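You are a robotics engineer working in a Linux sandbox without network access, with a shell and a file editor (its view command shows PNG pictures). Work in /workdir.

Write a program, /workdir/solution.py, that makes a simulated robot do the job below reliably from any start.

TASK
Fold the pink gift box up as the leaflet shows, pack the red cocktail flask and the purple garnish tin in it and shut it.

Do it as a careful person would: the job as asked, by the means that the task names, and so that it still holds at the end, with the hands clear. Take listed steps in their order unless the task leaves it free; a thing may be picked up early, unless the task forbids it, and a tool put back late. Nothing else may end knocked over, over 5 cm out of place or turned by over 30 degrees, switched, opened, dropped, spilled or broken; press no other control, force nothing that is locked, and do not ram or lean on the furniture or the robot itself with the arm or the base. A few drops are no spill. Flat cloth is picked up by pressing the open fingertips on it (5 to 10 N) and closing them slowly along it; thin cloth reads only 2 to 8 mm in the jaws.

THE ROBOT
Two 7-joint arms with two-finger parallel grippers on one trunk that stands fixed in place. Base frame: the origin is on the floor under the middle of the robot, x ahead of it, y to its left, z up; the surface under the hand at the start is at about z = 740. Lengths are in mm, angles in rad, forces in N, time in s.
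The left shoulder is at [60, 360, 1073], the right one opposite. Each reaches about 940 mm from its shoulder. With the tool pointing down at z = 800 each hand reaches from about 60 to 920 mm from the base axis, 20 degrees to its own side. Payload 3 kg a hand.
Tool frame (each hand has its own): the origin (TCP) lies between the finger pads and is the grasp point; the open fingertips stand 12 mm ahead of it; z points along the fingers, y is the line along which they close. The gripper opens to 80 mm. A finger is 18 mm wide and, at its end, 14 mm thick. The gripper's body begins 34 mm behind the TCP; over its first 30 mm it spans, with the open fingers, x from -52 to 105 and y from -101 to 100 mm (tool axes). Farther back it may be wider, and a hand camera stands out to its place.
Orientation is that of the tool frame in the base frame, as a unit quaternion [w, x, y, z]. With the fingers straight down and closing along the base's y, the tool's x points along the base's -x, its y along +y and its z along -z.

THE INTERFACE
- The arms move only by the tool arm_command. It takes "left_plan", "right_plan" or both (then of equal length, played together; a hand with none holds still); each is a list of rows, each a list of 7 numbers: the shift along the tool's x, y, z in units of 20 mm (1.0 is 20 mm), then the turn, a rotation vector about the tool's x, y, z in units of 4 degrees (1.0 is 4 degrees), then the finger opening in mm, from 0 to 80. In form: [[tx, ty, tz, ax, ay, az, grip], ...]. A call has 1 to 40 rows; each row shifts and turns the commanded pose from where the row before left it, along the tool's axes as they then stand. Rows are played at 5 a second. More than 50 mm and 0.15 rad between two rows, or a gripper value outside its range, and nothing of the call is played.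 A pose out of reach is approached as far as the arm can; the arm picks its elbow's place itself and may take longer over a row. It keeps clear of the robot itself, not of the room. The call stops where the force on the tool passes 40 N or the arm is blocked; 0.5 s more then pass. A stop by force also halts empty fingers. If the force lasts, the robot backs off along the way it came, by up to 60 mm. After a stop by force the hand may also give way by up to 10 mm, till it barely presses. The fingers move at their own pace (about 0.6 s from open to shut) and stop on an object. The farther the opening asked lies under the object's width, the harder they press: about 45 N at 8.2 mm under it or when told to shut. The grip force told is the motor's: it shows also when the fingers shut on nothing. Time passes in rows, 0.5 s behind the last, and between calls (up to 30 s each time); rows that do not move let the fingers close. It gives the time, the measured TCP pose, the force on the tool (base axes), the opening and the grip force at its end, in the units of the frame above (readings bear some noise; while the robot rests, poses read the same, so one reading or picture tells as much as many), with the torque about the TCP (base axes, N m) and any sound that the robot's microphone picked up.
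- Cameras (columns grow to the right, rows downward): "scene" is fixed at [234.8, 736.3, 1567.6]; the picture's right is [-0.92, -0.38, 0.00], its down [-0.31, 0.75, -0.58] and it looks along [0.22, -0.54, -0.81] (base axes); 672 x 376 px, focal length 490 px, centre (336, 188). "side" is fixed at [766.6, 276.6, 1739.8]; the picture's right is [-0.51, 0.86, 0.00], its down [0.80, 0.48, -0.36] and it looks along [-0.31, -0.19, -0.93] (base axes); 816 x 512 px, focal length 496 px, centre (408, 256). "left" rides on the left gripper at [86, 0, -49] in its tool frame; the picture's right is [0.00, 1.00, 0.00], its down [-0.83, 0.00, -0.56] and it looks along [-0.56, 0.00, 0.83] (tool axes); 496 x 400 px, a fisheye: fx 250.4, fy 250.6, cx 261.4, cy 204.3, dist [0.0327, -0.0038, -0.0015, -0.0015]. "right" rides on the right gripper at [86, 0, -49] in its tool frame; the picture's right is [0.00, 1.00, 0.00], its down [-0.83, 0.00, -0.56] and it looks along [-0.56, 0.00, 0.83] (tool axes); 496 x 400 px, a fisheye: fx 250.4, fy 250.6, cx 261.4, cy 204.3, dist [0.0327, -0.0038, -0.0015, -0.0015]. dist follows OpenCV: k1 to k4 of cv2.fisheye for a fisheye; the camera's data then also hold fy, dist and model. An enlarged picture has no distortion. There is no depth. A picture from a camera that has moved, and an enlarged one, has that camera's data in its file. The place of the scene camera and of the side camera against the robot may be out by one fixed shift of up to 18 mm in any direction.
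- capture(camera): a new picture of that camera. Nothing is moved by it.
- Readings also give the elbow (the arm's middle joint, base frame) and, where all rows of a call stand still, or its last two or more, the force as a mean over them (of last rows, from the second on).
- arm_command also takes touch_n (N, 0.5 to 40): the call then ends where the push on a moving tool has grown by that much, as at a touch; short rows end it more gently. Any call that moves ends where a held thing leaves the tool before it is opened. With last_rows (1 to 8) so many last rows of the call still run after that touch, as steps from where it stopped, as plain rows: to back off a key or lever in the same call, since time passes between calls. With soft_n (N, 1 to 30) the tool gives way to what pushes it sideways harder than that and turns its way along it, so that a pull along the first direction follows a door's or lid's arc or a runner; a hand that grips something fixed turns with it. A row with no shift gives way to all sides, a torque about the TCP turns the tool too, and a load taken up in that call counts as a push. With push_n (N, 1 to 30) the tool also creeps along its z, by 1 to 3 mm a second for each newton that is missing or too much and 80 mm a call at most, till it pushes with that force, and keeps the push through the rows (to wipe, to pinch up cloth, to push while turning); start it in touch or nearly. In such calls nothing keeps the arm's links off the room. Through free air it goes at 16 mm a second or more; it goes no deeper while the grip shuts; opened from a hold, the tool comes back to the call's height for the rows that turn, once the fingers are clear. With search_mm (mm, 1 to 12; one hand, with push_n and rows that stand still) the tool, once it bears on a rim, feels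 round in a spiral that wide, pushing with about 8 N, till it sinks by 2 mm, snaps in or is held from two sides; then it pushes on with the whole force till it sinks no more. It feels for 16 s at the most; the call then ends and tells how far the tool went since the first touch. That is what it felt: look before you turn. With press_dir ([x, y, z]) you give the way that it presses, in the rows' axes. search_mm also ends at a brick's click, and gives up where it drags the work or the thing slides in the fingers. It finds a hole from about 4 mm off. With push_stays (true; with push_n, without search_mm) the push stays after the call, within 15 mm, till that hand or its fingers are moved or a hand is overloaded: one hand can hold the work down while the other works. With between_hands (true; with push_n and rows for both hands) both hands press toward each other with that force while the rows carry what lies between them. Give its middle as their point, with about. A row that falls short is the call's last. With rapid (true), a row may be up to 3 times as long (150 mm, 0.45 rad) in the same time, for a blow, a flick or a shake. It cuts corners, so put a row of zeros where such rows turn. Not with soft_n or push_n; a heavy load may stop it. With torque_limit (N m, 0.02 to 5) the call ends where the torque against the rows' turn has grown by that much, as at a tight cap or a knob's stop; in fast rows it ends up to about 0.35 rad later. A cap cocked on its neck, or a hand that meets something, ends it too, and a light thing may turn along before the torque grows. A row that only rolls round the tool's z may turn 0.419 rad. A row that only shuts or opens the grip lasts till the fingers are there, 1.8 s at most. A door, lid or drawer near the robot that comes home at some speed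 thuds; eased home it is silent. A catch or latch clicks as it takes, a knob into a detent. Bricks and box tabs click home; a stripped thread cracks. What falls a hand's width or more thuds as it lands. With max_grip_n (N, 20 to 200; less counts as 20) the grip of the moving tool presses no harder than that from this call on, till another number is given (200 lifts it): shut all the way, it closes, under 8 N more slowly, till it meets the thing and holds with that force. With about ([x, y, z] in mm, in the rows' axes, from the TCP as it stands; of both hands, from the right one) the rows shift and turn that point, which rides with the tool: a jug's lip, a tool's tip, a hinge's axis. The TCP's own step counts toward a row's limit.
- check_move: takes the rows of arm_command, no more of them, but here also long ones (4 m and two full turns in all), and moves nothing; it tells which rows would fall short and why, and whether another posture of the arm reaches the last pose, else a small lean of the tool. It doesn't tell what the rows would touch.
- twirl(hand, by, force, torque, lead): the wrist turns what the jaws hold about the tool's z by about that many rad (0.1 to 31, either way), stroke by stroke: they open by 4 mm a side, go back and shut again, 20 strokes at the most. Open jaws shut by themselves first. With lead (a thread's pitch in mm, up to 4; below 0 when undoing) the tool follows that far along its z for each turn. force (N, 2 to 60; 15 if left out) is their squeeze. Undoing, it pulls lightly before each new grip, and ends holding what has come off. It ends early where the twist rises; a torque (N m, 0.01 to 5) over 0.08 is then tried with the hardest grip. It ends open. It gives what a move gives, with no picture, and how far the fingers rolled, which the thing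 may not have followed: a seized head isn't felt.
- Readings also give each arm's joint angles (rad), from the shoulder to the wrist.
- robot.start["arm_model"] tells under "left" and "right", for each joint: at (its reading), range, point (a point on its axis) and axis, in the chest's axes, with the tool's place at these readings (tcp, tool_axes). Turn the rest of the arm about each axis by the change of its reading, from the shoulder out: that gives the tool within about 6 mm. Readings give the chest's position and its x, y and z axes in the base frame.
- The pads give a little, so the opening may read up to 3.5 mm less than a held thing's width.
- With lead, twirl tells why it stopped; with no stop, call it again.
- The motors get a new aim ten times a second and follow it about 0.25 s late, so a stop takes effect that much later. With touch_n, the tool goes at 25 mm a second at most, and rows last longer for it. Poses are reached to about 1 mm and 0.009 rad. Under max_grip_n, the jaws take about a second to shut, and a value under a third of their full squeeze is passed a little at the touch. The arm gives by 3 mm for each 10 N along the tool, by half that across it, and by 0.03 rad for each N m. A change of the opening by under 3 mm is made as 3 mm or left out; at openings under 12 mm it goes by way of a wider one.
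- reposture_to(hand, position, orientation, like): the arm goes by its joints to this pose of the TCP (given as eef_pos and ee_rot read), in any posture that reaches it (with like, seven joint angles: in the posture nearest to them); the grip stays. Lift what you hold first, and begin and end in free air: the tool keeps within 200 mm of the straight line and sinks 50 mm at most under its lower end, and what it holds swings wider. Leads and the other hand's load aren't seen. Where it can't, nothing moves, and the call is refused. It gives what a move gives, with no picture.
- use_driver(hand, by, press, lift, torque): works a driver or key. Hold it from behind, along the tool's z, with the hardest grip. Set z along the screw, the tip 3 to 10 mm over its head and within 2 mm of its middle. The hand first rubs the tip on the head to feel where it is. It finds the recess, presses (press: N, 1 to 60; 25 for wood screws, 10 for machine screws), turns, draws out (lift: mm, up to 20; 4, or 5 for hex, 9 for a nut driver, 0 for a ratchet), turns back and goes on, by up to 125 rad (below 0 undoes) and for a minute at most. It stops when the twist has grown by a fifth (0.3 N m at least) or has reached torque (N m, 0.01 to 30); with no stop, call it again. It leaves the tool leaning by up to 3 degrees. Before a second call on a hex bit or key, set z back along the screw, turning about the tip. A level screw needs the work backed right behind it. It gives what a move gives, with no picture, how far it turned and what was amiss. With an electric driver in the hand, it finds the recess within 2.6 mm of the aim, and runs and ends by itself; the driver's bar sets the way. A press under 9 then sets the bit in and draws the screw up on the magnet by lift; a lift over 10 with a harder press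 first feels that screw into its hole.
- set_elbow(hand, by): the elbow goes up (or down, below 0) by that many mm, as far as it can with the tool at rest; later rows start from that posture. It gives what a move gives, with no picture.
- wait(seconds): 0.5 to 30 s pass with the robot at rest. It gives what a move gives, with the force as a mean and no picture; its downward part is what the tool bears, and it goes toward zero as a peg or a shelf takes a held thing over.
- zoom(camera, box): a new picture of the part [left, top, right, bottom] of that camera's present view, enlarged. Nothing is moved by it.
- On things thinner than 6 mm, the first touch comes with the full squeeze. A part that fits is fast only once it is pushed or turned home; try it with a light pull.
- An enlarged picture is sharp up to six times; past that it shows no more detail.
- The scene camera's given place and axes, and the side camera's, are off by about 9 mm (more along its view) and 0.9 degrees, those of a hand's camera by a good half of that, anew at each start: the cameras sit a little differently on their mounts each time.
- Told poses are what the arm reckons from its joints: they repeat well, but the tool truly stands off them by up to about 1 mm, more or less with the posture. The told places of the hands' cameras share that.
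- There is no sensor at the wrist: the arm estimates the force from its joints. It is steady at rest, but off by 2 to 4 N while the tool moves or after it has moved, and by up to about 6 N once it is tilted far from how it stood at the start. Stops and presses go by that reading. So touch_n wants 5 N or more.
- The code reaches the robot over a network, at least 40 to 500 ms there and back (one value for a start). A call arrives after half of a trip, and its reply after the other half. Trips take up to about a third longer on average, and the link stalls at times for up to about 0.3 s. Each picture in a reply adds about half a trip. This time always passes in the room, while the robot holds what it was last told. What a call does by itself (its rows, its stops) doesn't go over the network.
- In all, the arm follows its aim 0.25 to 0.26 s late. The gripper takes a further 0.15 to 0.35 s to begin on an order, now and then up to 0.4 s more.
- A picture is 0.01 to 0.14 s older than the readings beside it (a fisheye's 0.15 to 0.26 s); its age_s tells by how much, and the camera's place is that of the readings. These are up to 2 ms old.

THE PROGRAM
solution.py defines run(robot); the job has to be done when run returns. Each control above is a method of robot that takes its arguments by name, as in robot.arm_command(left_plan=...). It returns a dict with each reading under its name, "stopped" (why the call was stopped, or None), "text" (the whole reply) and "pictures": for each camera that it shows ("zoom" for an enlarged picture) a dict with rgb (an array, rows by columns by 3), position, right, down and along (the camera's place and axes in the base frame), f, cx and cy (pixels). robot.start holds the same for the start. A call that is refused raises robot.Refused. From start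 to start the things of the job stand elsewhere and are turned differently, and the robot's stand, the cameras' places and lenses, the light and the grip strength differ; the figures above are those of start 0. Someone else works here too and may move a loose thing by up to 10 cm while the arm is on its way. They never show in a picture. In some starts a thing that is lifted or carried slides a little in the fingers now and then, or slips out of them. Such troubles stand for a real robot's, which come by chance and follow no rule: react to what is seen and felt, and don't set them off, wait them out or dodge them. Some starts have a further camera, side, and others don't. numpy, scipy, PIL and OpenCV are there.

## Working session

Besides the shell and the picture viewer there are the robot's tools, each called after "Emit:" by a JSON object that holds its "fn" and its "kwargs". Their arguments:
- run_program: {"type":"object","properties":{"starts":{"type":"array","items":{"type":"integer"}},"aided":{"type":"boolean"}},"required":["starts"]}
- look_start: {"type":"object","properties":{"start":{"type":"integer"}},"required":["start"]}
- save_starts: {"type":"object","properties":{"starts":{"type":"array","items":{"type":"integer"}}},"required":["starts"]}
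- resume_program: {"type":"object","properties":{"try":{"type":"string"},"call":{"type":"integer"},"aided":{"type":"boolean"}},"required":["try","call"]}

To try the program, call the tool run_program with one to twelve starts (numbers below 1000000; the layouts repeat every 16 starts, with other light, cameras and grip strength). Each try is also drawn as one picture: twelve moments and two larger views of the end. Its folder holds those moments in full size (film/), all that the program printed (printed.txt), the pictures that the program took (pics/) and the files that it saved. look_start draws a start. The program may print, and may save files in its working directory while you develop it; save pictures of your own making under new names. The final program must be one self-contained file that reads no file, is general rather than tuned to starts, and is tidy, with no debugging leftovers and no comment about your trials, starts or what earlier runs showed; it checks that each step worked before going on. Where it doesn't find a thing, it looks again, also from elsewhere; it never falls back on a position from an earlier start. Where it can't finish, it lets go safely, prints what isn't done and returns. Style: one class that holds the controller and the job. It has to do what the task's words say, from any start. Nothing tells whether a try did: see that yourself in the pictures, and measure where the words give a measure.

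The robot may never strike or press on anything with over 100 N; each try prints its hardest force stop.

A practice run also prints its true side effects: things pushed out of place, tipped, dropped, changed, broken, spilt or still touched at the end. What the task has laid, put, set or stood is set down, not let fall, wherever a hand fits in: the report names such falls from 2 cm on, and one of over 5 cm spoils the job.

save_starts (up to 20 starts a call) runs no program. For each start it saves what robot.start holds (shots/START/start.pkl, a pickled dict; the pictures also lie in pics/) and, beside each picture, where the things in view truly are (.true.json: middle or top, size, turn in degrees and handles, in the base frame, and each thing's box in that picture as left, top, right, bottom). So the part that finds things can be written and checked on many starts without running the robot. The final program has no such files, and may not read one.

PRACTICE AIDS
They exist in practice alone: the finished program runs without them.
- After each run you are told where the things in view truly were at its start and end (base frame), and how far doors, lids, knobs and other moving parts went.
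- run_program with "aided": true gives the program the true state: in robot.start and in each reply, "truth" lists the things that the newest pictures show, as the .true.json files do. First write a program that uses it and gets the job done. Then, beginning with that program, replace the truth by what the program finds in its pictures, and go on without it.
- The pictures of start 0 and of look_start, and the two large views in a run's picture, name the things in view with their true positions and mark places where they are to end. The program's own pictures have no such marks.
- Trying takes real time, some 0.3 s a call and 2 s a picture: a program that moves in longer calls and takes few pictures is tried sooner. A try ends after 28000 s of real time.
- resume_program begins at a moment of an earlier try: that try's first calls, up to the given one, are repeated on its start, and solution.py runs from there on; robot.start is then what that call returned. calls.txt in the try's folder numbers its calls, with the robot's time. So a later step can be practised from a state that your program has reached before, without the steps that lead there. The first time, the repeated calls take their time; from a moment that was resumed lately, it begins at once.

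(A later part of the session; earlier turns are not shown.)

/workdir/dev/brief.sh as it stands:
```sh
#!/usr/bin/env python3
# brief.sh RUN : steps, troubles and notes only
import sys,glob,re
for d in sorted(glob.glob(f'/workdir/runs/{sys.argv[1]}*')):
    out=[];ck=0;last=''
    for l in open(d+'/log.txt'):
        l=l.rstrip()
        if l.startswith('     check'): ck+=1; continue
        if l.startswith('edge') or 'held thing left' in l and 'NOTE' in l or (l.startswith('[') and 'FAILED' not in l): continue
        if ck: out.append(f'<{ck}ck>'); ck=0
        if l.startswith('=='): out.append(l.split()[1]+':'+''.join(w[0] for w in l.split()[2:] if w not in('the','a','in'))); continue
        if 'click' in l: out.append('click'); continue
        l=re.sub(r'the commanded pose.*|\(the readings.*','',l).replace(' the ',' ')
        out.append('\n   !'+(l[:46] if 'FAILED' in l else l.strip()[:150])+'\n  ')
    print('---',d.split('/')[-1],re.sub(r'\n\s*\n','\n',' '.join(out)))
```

Emit:
{"fn": "run_program", "kwargs": {"starts": [32,44,45,39,34,38,40,46], "aided": true}}

```text
start 32: the program ran to its end; ended at 1047 s after 588 calls; force stops 0; side effects: none; picture: runs/068_start32/film.png
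truly, at the start (base frame, mm): pink gift box middle [458.0, 306.0, 741.0], turned -176.0 degrees; red cocktail flask middle [666.0, -131.0, 749.0], turned -35.0 degrees; pink gift box inside top [458.0, 304.0, 743.0], turned -176.0 degrees; purple garnish tin middle [408.0, -93.0, 748.0], turned 162.0 degrees; pink gift box lid flap middle [481.0, -3.0, 741.0], turned to 0.0 degrees (shut 90.0, open 0.0); pink gift box left lid wing middle [567.0, 99.0, 741.0], turned to 0.0 degrees (shut 90.0, open 0.0); pink gift box lid middle [474.0, 95.0, 741.0], turned to 0.0 degrees (shut 90.0, open 0.0); pink gift box front wall middle [450.0, 414.0, 741.0], turned to -0.0 degrees (shut 90.0, open 0.0); pink gift box right front ear middle [348.0, 406.0, 741.0], turned to -0.0 degrees (shut 90.0, open 0.0); pink gift box wall top middle [448.0, 444.0, 741.0], turned to -0.0 degrees (shut 90.0, open 0.0); pink gift box inner wall middle [446.0, 473.0, 741.0], turned to -0.0 degrees (shut 90.0, open 0.0); pink gift box right side middle [355.0, 298.0, 741.0], turned to -0.0 degrees (shut 90.0, open 0.0); pink gift box left front ear middle [553.0, 421.0, 741.0], turned to -0.0 degrees (shut 90.0, open 0.0); pink gift box right lid wing middle [382.0, 85.0, 741.0], turned to 0.0 degrees (shut 90.0, open 0.0); pink gift box left back ear middle [569.0, 207.0, 741.0], turned to 0.0 degrees (shut 90.0, open 0.0); pink gift box left side middle [561.0, 314.0, 741.0], turned to -0.0 degrees (shut 90.0, open 0.0)
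truly, at the end (base frame, mm): pink gift box middle [441.0, 165.0, 741.0], turned -179.0 degrees; red cocktail flask middle [434.0, 186.0, 752.0], turned -89.0 degrees; pink gift box inside top [441.0, 163.0, 743.0], turned -179.0 degrees; purple garnish tin middle [440.0, 126.0, 751.0], turned 72.0 degrees; pink gift box wall top middle [439.0, 243.0, 795.0], turned to 89.5 degrees (shut 90.0, open 0.0); pink gift box front wall middle [439.0, 247.0, 768.0], turned to 89.5 degrees (shut 90.0, open 0.0); pink gift box back wall middle [443.0, 82.0, 768.0], turned to 87.6 degrees (shut 90.0, open 0.0); pink gift box left front ear middle [486.0, 244.0, 768.0], turned to 89.6 degrees (shut 90.0, open 0.0); pink gift box lid flap middle [439.0, 235.0, 773.0], turned to 87.6 degrees (shut 90.0, open 0.0); pink gift box right back ear middle [396.0, 85.0, 768.0], turned to 89.5 degrees (shut 90.0, open 0.0); pink gift box inner wall middle [439.0, 239.0, 768.0], turned to 89.7 degrees (shut 90.0, open 0.0); pink gift box left back ear middle [490.0, 87.0, 768.0], turned to 89.4 degrees (shut 90.0, open 0.0); pink gift box right front ear middle [392.0, 242.0, 768.0], turned to 89.6 degrees (shut 90.0, open 0.0); red oak chip tin middle [445.0, 770.0, 763.0], turned -90.0 degrees; blue almond dish middle [550.0, 765.0, 754.0], turned -90.0 degrees; pink gift box lid middle [441.0, 158.0, 795.0], turned to 92.1 degrees (shut 90.0, open 0.0)
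truly, parts that move: pink gift box lid flap turns from 90 (shut) to 0 (open) degrees: 0 at the start, 0 to 114.6 on the way, 87.6 at the end; pink gift box left lid wing turns from 90 (shut) to 0 (open) degrees: 0 at the start, 0 to 153.8 on the way, 91.7 at the end; pink gift box lid turns from 90 (shut) to 0 (open) degrees: 0 at the start, -1 to 92.1 on the way, 92.1 at the end; pink gift box front wall turns from 90 (shut) to 0 (open) degrees: -0 at the start, -1.2 to 90.6 on the way, 89.5 at the end; pink gift box right front ear turns from 90 (shut) to 0 (open) degrees: -0 at the start, -0 to 139.2 on the way, 89.6 at the end; pink gift box wall top turns from 90 (shut) to 0 (open) degrees: -0 at the start, -0.2 to 98.1 on the way, 89.5 at the end; pink gift box inner wall turns from 90 (shut) to 0 (open) degrees: -0 at the start, -0.1 to 110.4 on the way, 89.7 at the end; pink gift box right side turns from 90 (shut) to 0 (open) degrees: -0 at the start, -0 to 126.8 on the way, 90 at the end

start 44: the program ran to its end; ended at 1041 s after 587 calls; force stops 0; side effects: none; picture: runs/068_start44/film.png
truly, at the start (base frame, mm): pink gift box middle [540.0, 20.0, 741.0], turned -161.0 degrees; red cocktail flask middle [736.0, -340.0, 749.0], turned 154.0 degrees; pink gift box inside top [541.0, 19.0, 743.0], turned -161.0 degrees; purple garnish tin middle [437.0, -267.0, 748.0], turned 166.0 degrees; pink gift box front wall middle [505.0, 122.0, 741.0], turned to -0.0 degrees (shut 90.0, open 0.0); pink gift box right front ear middle [408.0, 88.0, 741.0], turned to -0.0 degrees (shut 90.0, open 0.0); pink gift box right side middle [443.0, -14.0, 741.0], turned to -0.0 degrees (shut 90.0, open 0.0); pink gift box wall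 top middle [495.0, 151.0, 741.0], turned to -0.0 degrees (shut 90.0, open 0.0); pink gift box inner wall middle [485.0, 178.0, 741.0], turned to -0.0 degrees (shut 90.0, open 0.0); pink gift box left front ear middle [602.0, 156.0, 741.0], turned to -0.0 degrees (shut 90.0, open 0.0); pink gift box left side middle [638.0, 54.0, 741.0], turned to -0.0 degrees (shut 90.0, open 0.0); pink gift box back wall middle [576.0, -82.0, 741.0], turned to -0.0 degrees (shut 90.0, open 0.0); pink gift box right back ear middle [479.0, -115.0, 741.0], turned to 0.0 degrees (shut 90.0, open 0.0); pink gift box right lid wing middle [524.0, -213.0, 741.0], turned to 0.0 degrees (shut 90.0, open 0.0); pink gift box lid flap middle [643.0, -272.0, 741.0], turned to 0.0 degrees (shut 90.0, open 0.0); pink gift box left back ear middle [673.0, -47.0, 741.0], turned to 0.0 degrees (shut 90.0, open 0.0)
truly, at the end (base frame, mm): pink gift box middle [452.0, 164.0, 741.0], turned -179.0 degrees; red cocktail flask middle [447.0, 184.0, 752.0], turned 90.0 degrees; pink gift box inside top [452.0, 162.0, 743.0], turned -179.0 degrees; purple garnish tin middle [451.0, 123.0, 751.0], turned 76.0 degrees; red oak chip tin middle [445.0, 620.0, 763.0], turned -90.0 degrees; blue almond dish middle [550.0, 615.0, 754.0], turned -90.0 degrees; pink gift box wall top middle [451.0, 242.0, 795.0], turned to 90.2 degrees (shut 90.0, open 0.0); pink gift box back wall middle [453.0, 81.0, 768.0], turned to 87.6 degrees (shut 90.0, open 0.0); pink gift box front wall middle [451.0, 246.0, 768.0], turned to 89.5 degrees (shut 90.0, open 0.0); pink gift box right back ear middle [406.0, 85.0, 768.0], turned to 89.5 degrees (shut 90.0, open 0.0); pink gift box lid flap middle [451.0, 234.0, 775.0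], turned to 88.1 degrees (shut 90.0, open 0.0); pink gift box inner wall middle [451.0, 239.0, 768.0], turned to 89.1 degrees (shut 90.0, open 0.0); pink gift box left front ear middle [498.0, 243.0, 768.0], turned to 89.6 degrees (shut 90.0, open 0.0); pink gift box right front ear middle [404.0, 242.0, 768.0], turned to 89.6 degrees (shut 90.0, open 0.0); pink gift box left back ear middle [501.0, 86.0, 768.0], turned to 89.4 degrees (shut 90.0, open 0.0); pink gift box lid middle [452.0, 157.0, 796.0], turned to 91.5 degrees (shut 90.0, open 0.0)
truly, parts that move: pink gift box front wall turns from 90 (shut) to 0 (open) degrees: -0 at the start, -2.2 to 90.6 on the way, 89.5 at the end; pink gift box right front ear turns from 90 (shut) to 0 (open) degrees: -0 at the start, -0 to 138.9 on the way, 89.6 at the end; pink gift box right side turns from 90 (shut) to 0 (open) degrees: -0 at the start, -0 to 127.1 on the way, 89.7 at the end; pink gift box wall top turns from 90 (shut) to 0 (open) degrees: -0 at the start, -0.7 to 98.1 on the way, 90.2 at the end; pink gift box inner wall turns from 90 (shut) to 0 (open) degrees: -0 at the start, -0.5 to 100.3 on the way, 89.1 at the end; pink gift box left front ear turns from 90 (shut) to 0 (open) degrees: -0 at the start, -0.1 to 140.7 on the way, 89.6 at the end; pink gift box left side turns from 90 (shut) to 0 (open) degrees: -0 at the start, -0 to 134.3 on the way, 89.2 at the end; pink gift box back wall turns from 90 (shut) to 0 (open) degrees: -0 at the start, -2.1 to 90.5 on the way, 87.6 at the end

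start 45: the program ran to its end; ended at 959 s after 605 calls; force stops 0; side effects: none; picture: runs/068_start45/film.png
truly, at the start (base frame, mm): pink gift box middle [521.0, 226.0, 741.0], turned 153.0 degrees; red cocktail flask middle [493.0, -211.0, 749.0], turned -21.0 degrees; pink gift box inside top [520.0, 224.0, 743.0], turned 153.0 degrees; purple garnish tin middle [743.0, -183.0, 748.0], turned -46.0 degrees; pink gift box right front ear middle [477.0, 368.0, 741.0], turned to -0.0 degrees (shut 90.0, open 0.0); pink gift box front wall middle [570.0, 323.0, 741.0], turned to -0.0 degrees (shut 90.0, open 0.0); pink gift box wall top middle [583.0, 349.0, 741.0], turned to -0.0 degrees (shut 90.0, open 0.0); pink gift box right side middle [429.0, 272.0, 741.0], turned to -0.0 degrees (shut 90.0, open 0.0); pink gift box inner wall middle [596.0, 376.0, 741.0], turned to -0.0 degrees (shut 90.0, open 0.0); pink gift box left lid wing middle [508.0, -8.0, 741.0], turned to 0.0 degrees (shut 90.0, open 0.0); pink gift box left front ear middle [661.0, 276.0, 741.0], turned to -0.0 degrees (shut 90.0, open 0.0); pink gift box left side middle [614.0, 180.0, 741.0], turned to -0.0 degrees (shut 90.0, open 0.0); pink gift box right back ear middle [381.0, 176.0, 741.0], turned to 0.0 degrees (shut 90.0, open 0.0); pink gift box back wall middle [473.0, 129.0, 741.0], turned to -0.0 degrees (shut 90.0, open 0.0); pink gift box lid flap middle [383.0, -51.0, 741.0], turned to 0.0 degrees (shut 90.0, open 0.0); leaflet middle [786.0, 434.0, 873.0], turned -86.0 degrees
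truly, at the end (base frame, mm): pink gift box middle [455.0, 165.0, 741.0], turned 180.0 degrees; red cocktail flask middle [450.0, 187.0, 752.0], turned -90.0 degrees; pink gift box inside top [455.0, 163.0, 743.0], turned 180.0 degrees; purple garnish tin middle [453.0, 129.0, 751.0], turned -136.0 degrees; red oak chip tin middle [445.0, 720.0, 763.0], turned -90.0 degrees; pink gift box wall top middle [455.0, 243.0, 795.0], turned to 90.5 degrees (shut 90.0, open 0.0); blue almond dish middle [550.0, 715.0, 754.0], turned -90.0 degrees; pink gift box front wall middle [455.0, 247.0, 768.0], turned to 89.5 degrees (shut 90.0, open 0.0); pink gift box back wall middle [455.0, 82.0, 768.0], turned to 87.5 degrees (shut 90.0, open 0.0); pink gift box lid flap middle [455.0, 235.0, 776.0], turned to 88.5 degrees (shut 90.0, open 0.0); pink gift box right back ear middle [407.0, 86.0, 768.0], turned to 89.5 degrees (shut 90.0, open 0.0); pink gift box right front ear middle [408.0, 243.0, 768.0], turned to 89.6 degrees (shut 90.0, open 0.0); pink gift box inner wall middle [455.0, 239.0, 768.0], turned to 88.8 degrees (shut 90.0, open 0.0); pink gift box left front ear middle [502.0, 243.0, 768.0], turned to 89.6 degrees (shut 90.0, open 0.0); pink gift box left back ear middle [502.0, 86.0, 768.0], turned to 89.4 degrees (shut 90.0, open 0.0); leaflet middle [786.0, 434.0, 873.0], turned -86.0 degrees
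truly, parts that move: pink gift box right front ear turns from 90 (shut) to 0 (open) degrees: -0 at the start, -0 to 133.8 on the way, 89.6 at the end; pink gift box front wall turns from 90 (shut) to 0 (open) degrees: -0 at the start, -1.3 to 90.5 on the way, 89.5 at the end; pink gift box wall top turns from 90 (shut) to 0 (open) degrees: -0 at the start, -0.2 to 97.8 on the way, 90.5 at the end; pink gift box right side turns from 90 (shut) to 0 (open) degrees: -0 at the start, -0 to 127.1 on the way, 90 at the end; pink gift box inner wall turns from 90 (shut) to 0 (open) degrees: -0 at the start, -0.1 to 103.3 on the way, 88.8 at the end; pink gift box left lid wing turns from 90 (shut) to 0 (open) degrees: 0 at the start, 0 to 153.3 on the way, 91.6 at the end; pink gift box left front ear turns from 90 (shut) to 0 (open) degrees: -0 at the start, -0 to 138.4 on the way, 89.6 at the end; pink gift box left side turns from 90 (shut) to 0 (open) degrees: -0 at the start, -0 to 132.7 on the way, 89.2 at the end

start 39: the program ran to its end; ended at 987 s after 581 calls; force stops 0; side effects: none; picture: runs/068_start39/film.png
truly, at the start (base frame, mm): pink gift box middle [638.0, 234.0, 741.0], turned 161.0 degrees; red cocktail flask middle [784.0, -68.0, 749.0], turned -30.0 degrees; pink gift box inside top [638.0, 232.0, 743.0], turned 161.0 degrees; purple garnish tin middle [594.0, -173.0, 748.0], turned -81.0 degrees; pink gift box right side middle [540.0, 266.0, 741.0], turned to -0.0 degrees (shut 90.0, open 0.0); pink gift box right back ear middle [506.0, 164.0, 741.0], turned to 0.0 degrees (shut 90.0, open 0.0); pink gift box back wall middle [604.0, 131.0, 741.0], turned to -0.0 degrees (shut 90.0, open 0.0); pink gift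 box right front ear middle [575.0, 368.0, 741.0], turned to -0.0 degrees (shut 90.0, open 0.0); pink gift box right lid wing middle [482.0, 59.0, 741.0], turned to 0.0 degrees (shut 90.0, open 0.0); pink gift box front wall middle [673.0, 336.0, 741.0], turned to -0.0 degrees (shut 90.0, open 0.0); pink gift box lid middle [571.0, 33.0, 741.0], turned to -0.0 degrees (shut 90.0, open 0.0); pink gift box wall top middle [682.0, 365.0, 741.0], turned to -0.0 degrees (shut 90.0, open 0.0); pink gift box lid flap middle [540.0, -60.0, 741.0], turned to 0.0 degrees (shut 90.0, open 0.0); pink gift box left side middle [736.0, 201.0, 741.0], turned to -0.0 degrees (shut 90.0, open 0.0); pink gift box left back ear middle [702.0, 99.0, 741.0], turned to 0.0 degrees (shut 90.0, open 0.0); pink gift box inner wall middle [691.0, 393.0, 741.0], turned to -0.0 degrees (shut 90.0, open 0.0)
truly, at the end (base frame, mm): pink gift box middle [595.0, 185.0, 741.0], turned -176.0 degrees; red cocktail flask middle [589.0, 204.0, 752.0], turned -85.0 degrees; pink gift box inside top [595.0, 183.0, 743.0], turned -176.0 degrees; purple garnish tin middle [597.0, 146.0, 751.0], turned -168.0 degrees; pink gift box wall top middle [589.0, 263.0, 795.0], turned to 89.8 degrees (shut 90.0, open 0.0); pink gift box front wall middle [589.0, 266.0, 768.0], turned to 89.5 degrees (shut 90.0, open 0.0); pink gift box lid flap middle [590.0, 255.0, 774.0], turned to 87.7 degrees (shut 90.0, open 0.0); pink gift box inner wall middle [589.0, 259.0, 768.0], turned to 89.4 degrees (shut 90.0, open 0.0); pink gift box right back ear middle [554.0, 103.0, 768.0], turned to 89.5 degrees (shut 90.0, open 0.0); pink gift box left front ear middle [637.0, 266.0, 768.0], turned to 89.6 degrees (shut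 90.0, open 0.0); pink gift box back wall middle [602.0, 102.0, 768.0], turned to 87.6 degrees (shut 90.0, open 0.0); pink gift box right lid wing middle [524.0, 175.0, 775.0], turned to 90.7 degrees (shut 90.0, open 0.0); pink gift box right side middle [519.0, 179.0, 768.0], turned to 90.1 degrees (shut 90.0, open 0.0); pink gift box lid middle [596.0, 177.0, 795.0], turned to 91.9 degrees (shut 90.0, open 0.0); pink gift box left back ear middle [649.0, 110.0, 768.0], turned to 89.4 degrees (shut 90.0, open 0.0); red oak chip tin middle [595.0, 820.0, 763.0], turned -90.0 degrees
truly, parts that move: pink gift box right side turns from 90 (shut) to 0 (open) degrees: -0 at the start, -0 to 126.4 on the way, 90.1 at the end; pink gift box right back ear turns from 90 (shut) to 0 (open) degrees: 0 at the start, 0 to 141.2 on the way, 89.5 at the end; pink gift box back wall turns from 90 (shut) to 0 (open) degrees: -0 at the start, -2.2 to 90.5 on the way, 87.6 at the end; pink gift box right front ear turns from 90 (shut) to 0 (open) degrees: -0 at the start, -0 to 137.9 on the way, 89.6 at the end; pink gift box right lid wing turns from 90 (shut) to 0 (open) degrees: 0 at the start, -0.2 to 153 on the way, 90.7 at the end; pink gift box front wall turns from 90 (shut) to 0 (open) degrees: -0 at the start, -1 to 90.5 on the way, 89.5 at the end; pink gift box lid turns from 90 (shut) to 0 (open) degrees: -0 at the start, -1.3 to 91.9 on the way, 91.9 at the end; pink gift box wall top turns from 90 (shut) to 0 (open) degrees: -0 at the start, -0.1 to 97.9 on the way, 89.8 at the end

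start 34: the program ran to its end; ended at 1052 s after 684 calls; force stops 1, the hardest at 40 N; side effects: none; picture: runs/068_start34/film.png
truly, at the start (base frame, mm): pink gift box middle [555.0, 152.0, 741.0], turned -168.0 degrees; red cocktail flask middle [618.0, -227.0, 749.0], turned -91.0 degrees; pink gift box inside top [555.0, 150.0, 743.0], turned -168.0 degrees; purple garnish tin middle [444.0, -122.0, 748.0], turned -172.0 degrees; pink gift box front wall middle [531.0, 258.0, 741.0], turned to -0.0 degrees (shut 90.0, open 0.0); pink gift box right side middle [454.0, 129.0, 741.0], turned to -0.0 degrees (shut 90.0, open 0.0); pink gift box wall top middle [525.0, 287.0, 741.0], turned to -0.0 degrees (shut 90.0, open 0.0); pink gift box lid flap middle [622.0, -150.0, 741.0], turned to 0.0 degrees (shut 90.0, open 0.0); pink gift box right front ear middle [431.0, 235.0, 741.0], turned to -0.0 degrees (shut 90.0, open 0.0); pink gift box left side middle [655.0, 174.0, 741.0], turned to -0.0 degrees (shut 90.0, open 0.0); pink gift box inner wall middle [518.0, 315.0, 741.0], turned to -0.0 degrees (shut 90.0, open 0.0); pink gift box left front ear middle [632.0, 279.0, 741.0], turned to -0.0 degrees (shut 90.0, open 0.0); pink gift box back wall middle [578.0, 46.0, 741.0], turned to -0.0 degrees (shut 90.0, open 0.0); pink gift box right back ear middle [477.0, 25.0, 741.0], turned to 0.0 degrees (shut 90.0, open 0.0); pink gift box right lid wing middle [511.0, -78.0, 741.0], turned to 0.0 degrees (shut 90.0, open 0.0); pink gift box left back ear middle [678.0, 69.0, 741.0], turned to 0.0 degrees (shut 90.0, open 0.0)
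truly, at the end (base frame, mm): pink gift box middle [505.0, 201.0, 741.0], turned -178.0 degrees; red cocktail flask middle [501.0, 222.0, 752.0], turned -88.0 degrees; pink gift box inside top [505.0, 200.0, 743.0], turned -178.0 degrees; purple garnish tin middle [506.0, 164.0, 751.0], turned 99.0 degrees; pink gift box wall top middle [502.0, 280.0, 795.0], turned to 89.7 degrees (shut 90.0, open 0.0); pink gift box lid flap middle [502.0, 272.0, 779.0], turned to 89.2 degrees (shut 90.0, open 0.0); pink gift box front wall middle [502.0, 283.0, 768.0], turned to 89.5 degrees (shut 90.0, open 0.0); pink gift box inner wall middle [502.0, 276.0, 768.0], turned to 89.5 degrees (shut 90.0, open 0.0); red oak chip tin middle [495.0, 720.0, 763.0], turned -90.0 degrees; pink gift box left front ear middle [550.0, 282.0, 768.0], turned to 89.6 degrees (shut 90.0, open 0.0); blue almond dish middle [600.0, 715.0, 754.0], turned -90.0 degrees; pink gift box lid middle [505.0, 194.0, 798.0], turned to 90.1 degrees (shut 90.0, open 0.0); pink gift box right back ear middle [461.0, 121.0, 768.0], turned to 89.5 degrees (shut 90.0, open 0.0); pink gift box right lid wing middle [434.0, 196.0, 778.0], turned to 91.6 degrees (shut 90.0, open 0.0); pink gift box back wall middle [508.0, 119.0, 768.0], turned to 87.4 degrees (shut 90.0, open 0.0); pink gift box right side middle [428.0, 199.0, 768.0], turned to 90.1 degrees (shut 90.0, open 0.0)
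truly, parts that move: pink gift box front wall turns from 90 (shut) to 0 (open) degrees: -0 at the start, -1.3 to 90.5 on the way, 89.5 at the end; pink gift box right side turns from 90 (shut) to 0 (open) degrees: -0 at the start, -0 to 126.8 on the way, 90.1 at the end; pink gift box wall top turns from 90 (shut) to 0 (open) degrees: -0 at the start, -0.1 to 97.4 on the way, 89.7 at the end; pink gift box lid flap turns from 90 (shut) to 0 (open) degrees: 0 at the start, 0 to 130.5 on the way, 89.2 at the end; pink gift box right front ear turns from 90 (shut) to 0 (open) degrees: -0 at the start, -0 to 136.8 on the way, 89.6 at the end; pink gift box left side turns from 90 (shut) to 0 (open) degrees: -0 at the start, -0 to 132.5 on the way, 89.2 at the end; pink gift box inner wall turns from 90 (shut) to 0 (open) degrees: -0 at the start, -0 to 110.3 on the way, 89.5 at the end; pink gift box left front ear turns from 90 (shut) to 0 (open) degrees: -0 at the start, -0 to 139.7 on the way, 89.6 at the end

start 38: the program ran to its end; ended at 1023 s after 625 calls; force stops 0; side effects: none; picture: runs/068_start38/film.png
truly, at the start (base frame, mm): pink gift box middle [531.0, 234.0, 741.0], turned 163.0 degrees; red cocktail flask middle [584.0, -161.0, 749.0], turned 16.0 degrees; pink gift box inside top [531.0, 232.0, 743.0], turned 163.0 degrees; purple garnish tin middle [465.0, -154.0, 748.0], turned -42.0 degrees; pink gift box right side middle [433.0, 264.0, 741.0], turned to -0.0 degrees (shut 90.0, open 0.0); pink gift box right front ear middle [464.0, 367.0, 741.0], turned to -0.0 degrees (shut 90.0, open 0.0); pink gift box front wall middle [563.0, 337.0, 741.0], turned to -0.0 degrees (shut 90.0, open 0.0); pink gift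 box wall top middle [572.0, 366.0, 741.0], turned to -0.0 degrees (shut 90.0, open 0.0); pink gift box left lid wing middle [556.0, 1.0, 741.0], turned to 0.0 degrees (shut 90.0, open 0.0); pink gift box inner wall middle [581.0, 394.0, 741.0], turned to -0.0 degrees (shut 90.0, open 0.0); pink gift box right back ear middle [401.0, 161.0, 741.0], turned to 0.0 degrees (shut 90.0, open 0.0); pink gift box back wall middle [499.0, 130.0, 741.0], turned to -0.0 degrees (shut 90.0, open 0.0); pink gift box left side middle [630.0, 203.0, 741.0], turned to -0.0 degrees (shut 90.0, open 0.0); pink gift box left front ear middle [661.0, 306.0, 741.0], turned to -0.0 degrees (shut 90.0, open 0.0); pink gift box lid flap middle [440.0, -62.0, 741.0], turned to 0.0 degrees (shut 90.0, open 0.0); pink gift box left back ear middle [598.0, 100.0, 741.0], turned to 0.0 degrees (shut 90.0, open 0.0)
truly, at the end (base frame, mm): pink gift box middle [491.0, 178.0, 741.0], turned 179.0 degrees; red cocktail flask middle [488.0, 199.0, 752.0], turned -91.0 degrees; pink gift box inside top [491.0, 177.0, 743.0], turned 179.0 degrees; purple garnish tin middle [490.0, 142.0, 751.0], turned -132.0 degrees; pink gift box wall top middle [492.0, 257.0, 795.0], turned to 89.6 degrees (shut 90.0, open 0.0); pink gift box right front ear middle [445.0, 257.0, 768.0], turned to 89.6 degrees (shut 90.0, open 0.0); pink gift box front wall middle [492.0, 260.0, 768.0], turned to 89.5 degrees (shut 90.0, open 0.0); pink gift box inner wall middle [492.0, 253.0, 768.0], turned to 89.6 degrees (shut 90.0, open 0.0); pink gift box lid flap middle [492.0, 248.0, 772.0], turned to 87.3 degrees (shut 90.0, open 0.0); pink gift box left front ear middle [540.0, 256.0, 768.0], turned to 89.6 degrees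 (shut 90.0, open 0.0); pink gift box back wall middle [490.0, 96.0, 768.0], turned to 87.6 degrees (shut 90.0, open 0.0); pink gift box right back ear middle [443.0, 100.0, 768.0], turned to 89.5 degrees (shut 90.0, open 0.0); red oak chip tin middle [495.0, 770.0, 763.0], turned -90.0 degrees; pink gift box left back ear middle [538.0, 99.0, 768.0], turned to 89.4 degrees (shut 90.0, open 0.0); pink gift box lid middle [491.0, 171.0, 794.0], turned to 92.4 degrees (shut 90.0, open 0.0); blue almond dish middle [600.0, 765.0, 754.0], turned -90.0 degrees
truly, parts that move: pink gift box right side turns from 90 (shut) to 0 (open) degrees: -0 at the start, -0 to 126.9 on the way, 89.9 at the end; pink gift box right front ear turns from 90 (shut) to 0 (open) degrees: -0 at the start, -0 to 137 on the way, 89.6 at the end; pink gift box front wall turns from 90 (shut) to 0 (open) degrees: -0 at the start, -1.2 to 90.5 on the way, 89.5 at the end; pink gift box wall top turns from 90 (shut) to 0 (open) degrees: -0 at the start, -0.2 to 97.7 on the way, 89.6 at the end; pink gift box left lid wing turns from 90 (shut) to 0 (open) degrees: 0 at the start, 0 to 154.5 on the way, 92.1 at the end; pink gift box inner wall turns from 90 (shut) to 0 (open) degrees: -0 at the start, -0.1 to 108.8 on the way, 89.6 at the end; pink gift box right back ear turns from 90 (shut) to 0 (open) degrees: 0 at the start, 0 to 141.8 on the way, 89.5 at the end; pink gift box back wall turns from 90 (shut) to 0 (open) degrees: -0 at the start, -2.1 to 90.5 on the way, 87.6 at the end

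start 40: the program ran to its end; ended at 1087 s after 639 calls; force stops 0; side effects: none; picture: runs/068_start40/film.png
truly, at the start (base frame, mm): pink gift box middle [571.0, 160.0, 741.0], turned -150.0 degrees; red cocktail flask middle [535.0, -191.0, 749.0], turned -138.0 degrees; pink gift box inside top [572.0, 158.0, 743.0], turned -150.0 degrees; purple garnish tin middle [853.0, -189.0, 748.0], turned 52.0 degrees; pink gift box lid flap middle [727.0, -107.0, 741.0], turned to 0.0 degrees (shut 90.0, open 0.0); pink gift box right lid wing middle [599.0, -72.0, 741.0], turned to 0.0 degrees (shut 90.0, open 0.0); pink gift box front wall middle [516.0, 253.0, 741.0], turned to -0.0 degrees (shut 90.0, open 0.0); pink gift box wall top middle [501.0, 279.0, 741.0], turned to -0.0 degrees (shut 90.0, open 0.0); pink gift box right front ear middle [428.0, 201.0, 741.0], turned to -0.0 degrees (shut 90.0, open 0.0); pink gift box right side middle [482.0, 108.0, 741.0], turned to -0.0 degrees (shut 90.0, open 0.0); pink gift box inner wall middle [486.0, 305.0, 741.0], turned to -0.0 degrees (shut 90.0, open 0.0); pink gift box lid middle [677.0, -22.0, 741.0], turned to 0.0 degrees (shut 90.0, open 0.0); pink gift box left front ear middle [606.0, 305.0, 741.0], turned to -0.0 degrees (shut 90.0, open 0.0); pink gift box left side middle [660.0, 212.0, 741.0], turned to -0.0 degrees (shut 90.0, open 0.0); pink gift box back wall middle [625.0, 66.0, 741.0], turned to -0.0 degrees (shut 90.0, open 0.0); pink gift box right back ear middle [536.0, 15.0, 741.0], turned to 0.0 degrees (shut 90.0, open 0.0)
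truly, at the end (base frame, mm): pink gift box middle [495.0, 186.0, 741.0], turned -177.0 degrees; red cocktail flask middle [491.0, 205.0, 752.0], turned -89.0 degrees; pink gift box inside top [495.0, 184.0, 743.0], turned -177.0 degrees; purple garnish tin middle [495.0, 147.0, 751.0], turned -35.0 degrees; pink gift box wall top middle [491.0, 264.0, 795.0], turned to 89.7 degrees (shut 90.0, open 0.0); pink gift box front wall middle [491.0, 267.0, 768.0], turned to 89.5 degrees (shut 90.0, open 0.0); pink gift box right front ear middle [444.0, 262.0, 768.0], turned to 89.6 degrees (shut 90.0, open 0.0); pink gift box lid flap middle [491.0, 256.0, 774.0], turned to 87.6 degrees (shut 90.0, open 0.0); pink gift box inner wall middle [491.0, 260.0, 768.0], turned to 89.6 degrees (shut 90.0, open 0.0); pink gift box left front ear middle [538.0, 266.0, 768.0], turned to 89.6 degrees (shut 90.0, open 0.0); pink gift box right back ear middle [452.0, 105.0, 768.0], turned to 89.5 degrees (shut 90.0, open 0.0); red oak chip tin middle [495.0, 770.0, 763.0], turned -90.0 degrees; pink gift box back wall middle [499.0, 103.0, 768.0], turned to 87.6 degrees (shut 90.0, open 0.0); pink gift box left back ear middle [546.0, 110.0, 768.0], turned to 89.4 degrees (shut 90.0, open 0.0); pink gift box lid middle [495.0, 179.0, 795.0], turned to 92.0 degrees (shut 90.0, open 0.0); blue almond dish middle [600.0, 765.0, 754.0], turned -90.0 degrees
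truly, parts that move: pink gift box lid flap turns from 90 (shut) to 0 (open) degrees: 0 at the start, 0 to 115 on the way, 87.6 at the end; pink gift box right lid wing turns from 90 (shut) to 0 (open) degrees: 0 at the start, -0.4 to 153 on the way, 90.7 at the end; pink gift box front wall turns from 90 (shut) to 0 (open) degrees: -0 at the start, -1.2 to 90.5 on the way, 89.5 at the end; pink gift box wall top turns from 90 (shut) to 0 (open) degrees: -0 at the start, -0.2 to 97.5 on the way, 89.7 at the end; pink gift box right front ear turns from 90 (shut) to 0 (open) degrees: -0 at the start, -0 to 135.5 on the way, 89.6 at the end; pink gift box right side turns from 90 (shut) to 0 (open) degrees: -0 at the start, -0 to 126.5 on the way, 90 at the end; pink gift box inner wall turns from 90 (shut) to 0 (open) degrees: -0 at the start, -0.1 to 110.6 on the way, 89.6 at the end; pink gift box lid turns from 90 (shut) to 0 (open) degrees: 0 at the start, -1.1 to 92 on the way, 92 at the end

start 46: the program ran to its end; ended at 1021 s after 562 calls; force stops 0; side effects: none; picture: runs/068_start46/film.png
truly, at the start (base frame, mm): pink gift box middle [606.0, 106.0, 741.0], turned 161.0 degrees; red cocktail flask middle [597.0, -326.0, 749.0], turned 54.0 degrees; pink gift box inside top [606.0, 105.0, 743.0], turned 161.0 degrees; purple garnish tin middle [832.0, -369.0, 748.0], turned 38.0 degrees; pink gift box right side middle [508.0, 139.0, 741.0], turned to -0.0 degrees (shut 90.0, open 0.0); pink gift box front wall middle [641.0, 209.0, 741.0], turned to -0.0 degrees (shut 90.0, open 0.0); pink gift box right front ear middle [543.0, 241.0, 741.0], turned to -0.0 degrees (shut 90.0, open 0.0); pink gift box wall top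 middle [650.0, 237.0, 741.0], turned to -0.0 degrees (shut 90.0, open 0.0); pink gift box back wall middle [571.0, 4.0, 741.0], turned to -0.0 degrees (shut 90.0, open 0.0); pink gift box left side middle [704.0, 73.0, 741.0], turned to -0.0 degrees (shut 90.0, open 0.0); pink gift box right back ear middle [474.0, 37.0, 741.0], turned to 0.0 degrees (shut 90.0, open 0.0); pink gift box inner wall middle [660.0, 265.0, 741.0], turned to -0.0 degrees (shut 90.0, open 0.0); pink gift box left front ear middle [738.0, 175.0, 741.0], turned to -0.0 degrees (shut 90.0, open 0.0); pink gift box left back ear middle [669.0, -29.0, 741.0], turned to 0.0 degrees (shut 90.0, open 0.0); leaflet middle [863.0, 209.0, 873.0], turned -85.0 degrees; pink gift box lid middle [538.0, -94.0, 741.0], turned to 0.0 degrees (shut 90.0, open 0.0)
truly, at the end (base frame, mm): pink gift box middle [554.0, 196.0, 741.0], turned -179.0 degrees; red cocktail flask middle [551.0, 216.0, 752.0], turned 91.0 degrees; pink gift box inside top [554.0, 194.0, 743.0], turned -179.0 degrees; purple garnish tin middle [554.0, 157.0, 751.0], turned -52.0 degrees; red oak chip tin middle [545.0, 620.0, 763.0], turned -90.0 degrees; pink gift box wall top middle [552.0, 275.0, 795.0], turned to 90.2 degrees (shut 90.0, open 0.0); pink gift box right front ear middle [505.0, 274.0, 768.0], turned to 89.6 degrees (shut 90.0, open 0.0); pink gift box front wall middle [552.0, 278.0, 768.0], turned to 89.5 degrees (shut 90.0, open 0.0); blue almond dish middle [650.0, 615.0, 754.0], turned -90.0 degrees; pink gift box inner wall middle [552.0, 271.0, 768.0], turned to 89.1 degrees (shut 90.0, open 0.0); pink gift box lid flap middle [552.0, 267.0, 771.0], turned to 87.9 degrees (shut 90.0, open 0.0); pink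 gift box left front ear middle [600.0, 275.0, 768.0], turned to 89.6 degrees (shut 90.0, open 0.0); small whisky glass middle [650.0, 697.0, 780.0], turned -90.0 degrees; pink gift box right back ear middle [508.0, 117.0, 768.0], turned to 89.5 degrees (shut 90.0, open 0.0); pink gift box right lid wing middle [482.0, 191.0, 773.0], turned to 92.1 degrees (shut 90.0, open 0.0); pink gift box back wall middle [555.0, 114.0, 768.0], turned to 88.4 degrees (shut 90.0, open 0.0)
truly, parts that move: pink gift box right side turns from 90 (shut) to 0 (open) degrees: -0 at the start, -0 to 126.4 on the way, 89.7 at the end; pink gift box front wall turns from 90 (shut) to 0 (open) degrees: -0 at the start, -1.6 to 90.5 on the way, 89.5 at the end; pink gift box right front ear turns from 90 (shut) to 0 (open) degrees: -0 at the start, -0 to 135.8 on the way, 89.6 at the end; pink gift box wall top turns from 90 (shut) to 0 (open) degrees: -0 at the start, -0.3 to 98.1 on the way, 90.2 at the end; pink gift box back wall turns from 90 (shut) to 0 (open) degrees: -0 at the start, -2.2 to 90.5 on the way, 88.4 at the end; pink gift box left side turns from 90 (shut) to 0 (open) degrees: -0 at the start, -0 to 131.4 on the way, 89.3 at the end; pink gift box right back ear turns from 90 (shut) to 0 (open) degrees: 0 at the start, 0 to 137.6 on the way, 89.5 at the end; pink gift box inner wall turns from 90 (shut) to 0 (open) degrees: -0 at the start, -0.2 to 109 on the way, 89.1 at the end
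```

```bash
cd /workdir && cp -r src keep/src_068 2>/dev/null; ls keep; python3 dev/brief.sh 068 | head -150
```

```text
snap_052_start48.pkl
snap_052_start53.pkl
snap_052_start56.pkl
snap_052_start56@309.pkl
solution_051.py
solution_052.py
solution_061.py
solution_063.py
src_051
src_052
src_063
src_066
src_068
--- 068_start32 #0:st #20:mr #61:rns <1ck> #87:rfs <1ck> #130:ssu #175:ffe #193:ffe #203:fbe #230:fbe #238:rfw #266:lfw click #305:mr #314:rbw #346:fw #393:fw #427:ff #449:sboib #473:pfwh #480:pf #511:pt #533:sl 
   !The box is folded, packed and shut.
   !END 1046.5 T(441,165,91) fr90 ri90 in90 ba88 li92 fl88 fe+90 be+90 fe-90 be-89
  
--- 068_start34 #0:st #26:mr #59:rns 
   !NOTE #78 prise/fold: stopped in row 4 (right hand): force on tool passed its limit at 40 N
   !raise near side: stopped in row 4 (right hand): force on tool passed its limit at 40 N
   #116:rfs #164:ssu #208:ffe #226:ffe #235:fbe #262:fbe #270:rfw #309:lfw click #348:mr #354:rbw #380:fw #431:fw #465:ff #494:sboib #524:pfwh #532:pf #591:pt #613:sl 
   !The box is folded, packed and shut.
   !END 1052.0 T(505,201,92) fr90 ri90 in90 ba87 li90 fl89 w+92 fe+90 be+90 fe-90
  
--- 068_start38 #0:st #20:mr 
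   !NOTE #54 put/lay_down: stopped in row 3 (right hand): force on tool changed by as much as was asked;
   #88:rns #114:rfs #157:ssu #201:ffe #219:ffe #234:fbe #260:fbe #268:rfw #294:lfw click #334:mr #348:rbw #374:fw #426:fw #459:ff #482:sboib #504:pfwh #512:pf #544:pt #566:sl 
   !The box is folded, packed and shut.
   !END 1022.5 T(491,178,89) fr90 ri90 in90 ba88 li92 fl87 fe+90 be+90 fe-90 be-89
  
--- 068_start39 #0:st #20:mr #83:rns #109:rfs #152:ssu #197:ffe #216:ffe #224:fbe #249:fbe #258:rfw #284:lfw click #317:mr #324:rbw #351:fw #395:fw #430:ff #452:sboib #482:pfwh #490:pf #515:pt #537:sl 
   !The box is folded, packed and shut.
   !END 987.0 T(595,185,94) fr90 ri90 in89 ba88 li92 fl88 s+90 w+91 fe+90 be+90 fe-90 be-89
  
--- 068_start40 #0:st #20:mr <12ck> #95:rns #122:rfs #164:ssu #208:ffe #226:ffe #241:fbe #267:fbe #275:rfw #301:lfw click #339:mr #353:rbw #379:fw #432:fw #465:ff #494:sboib #517:pfwh #525:pf #559:pt #581:sl 
   !The box is folded, packed and shut.
   !END 1087.0 T(495,186,93) fr90 ri90 in90 ba88 li92 fl88 fe+90 be+90 fe-90 be-89
  
--- 068_start44 #0:st #26:rns #62:rfs #102:ssu #147:ffe #165:ffe #175:fbe #202:fbe #211:rfw #239:lfw click #279:mr #288:rbw #314:fw #360:fw #394:ff #416:sboib #439:pfwh #446:pf #477:pt 
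   ![876] #485 pinch_side l n36 0.92 FAILED T(441,
   !pack tin: box does not look as it should
   #533:sl 
   !The box is folded, packed and shut.
   !END 1040.9 T(452,164,91) fr90 ri90 in89 ba88 fl88 fe+90 be+90 fe-90
  
--- 068_start45 #0:st #20:mr #61:rns #86:rfs #127:ssu #172:ffe #190:ffe #199:fbe #226:fbe #235:rfw #263:lfw click #303:mr #311:rbw #337:fw #385:fw #418:ff #440:sboib #463:pfwh #471:pf 
   !pack flask: stopped in row 4 (right hand): held thing left tool;
   #526:pt #548:sl 
   !The box is folded, packed and shut.
   !END 959.4 T(455,165,90) fr90 ri90 in89 ba88 fl88 fe+90 be+90 fe-90 be-89
  
--- 068_start46 #0:st #20:rns #48:rfs #92:ssu #135:ffe #153:ffe #161:fbe #186:fbe #195:rfw #221:lfw click #254:mr #261:rbw #286:fw #345:fw #381:ff #403:sboib #433:pfwh #448:pf #488:pt #510:sl 
   !The box is folded, packed and shut.
   !END 1020.6 T(554,196,91) fr90 ri90 in89 fl88 w+92 fe+90 be+90 fe-90
  
```

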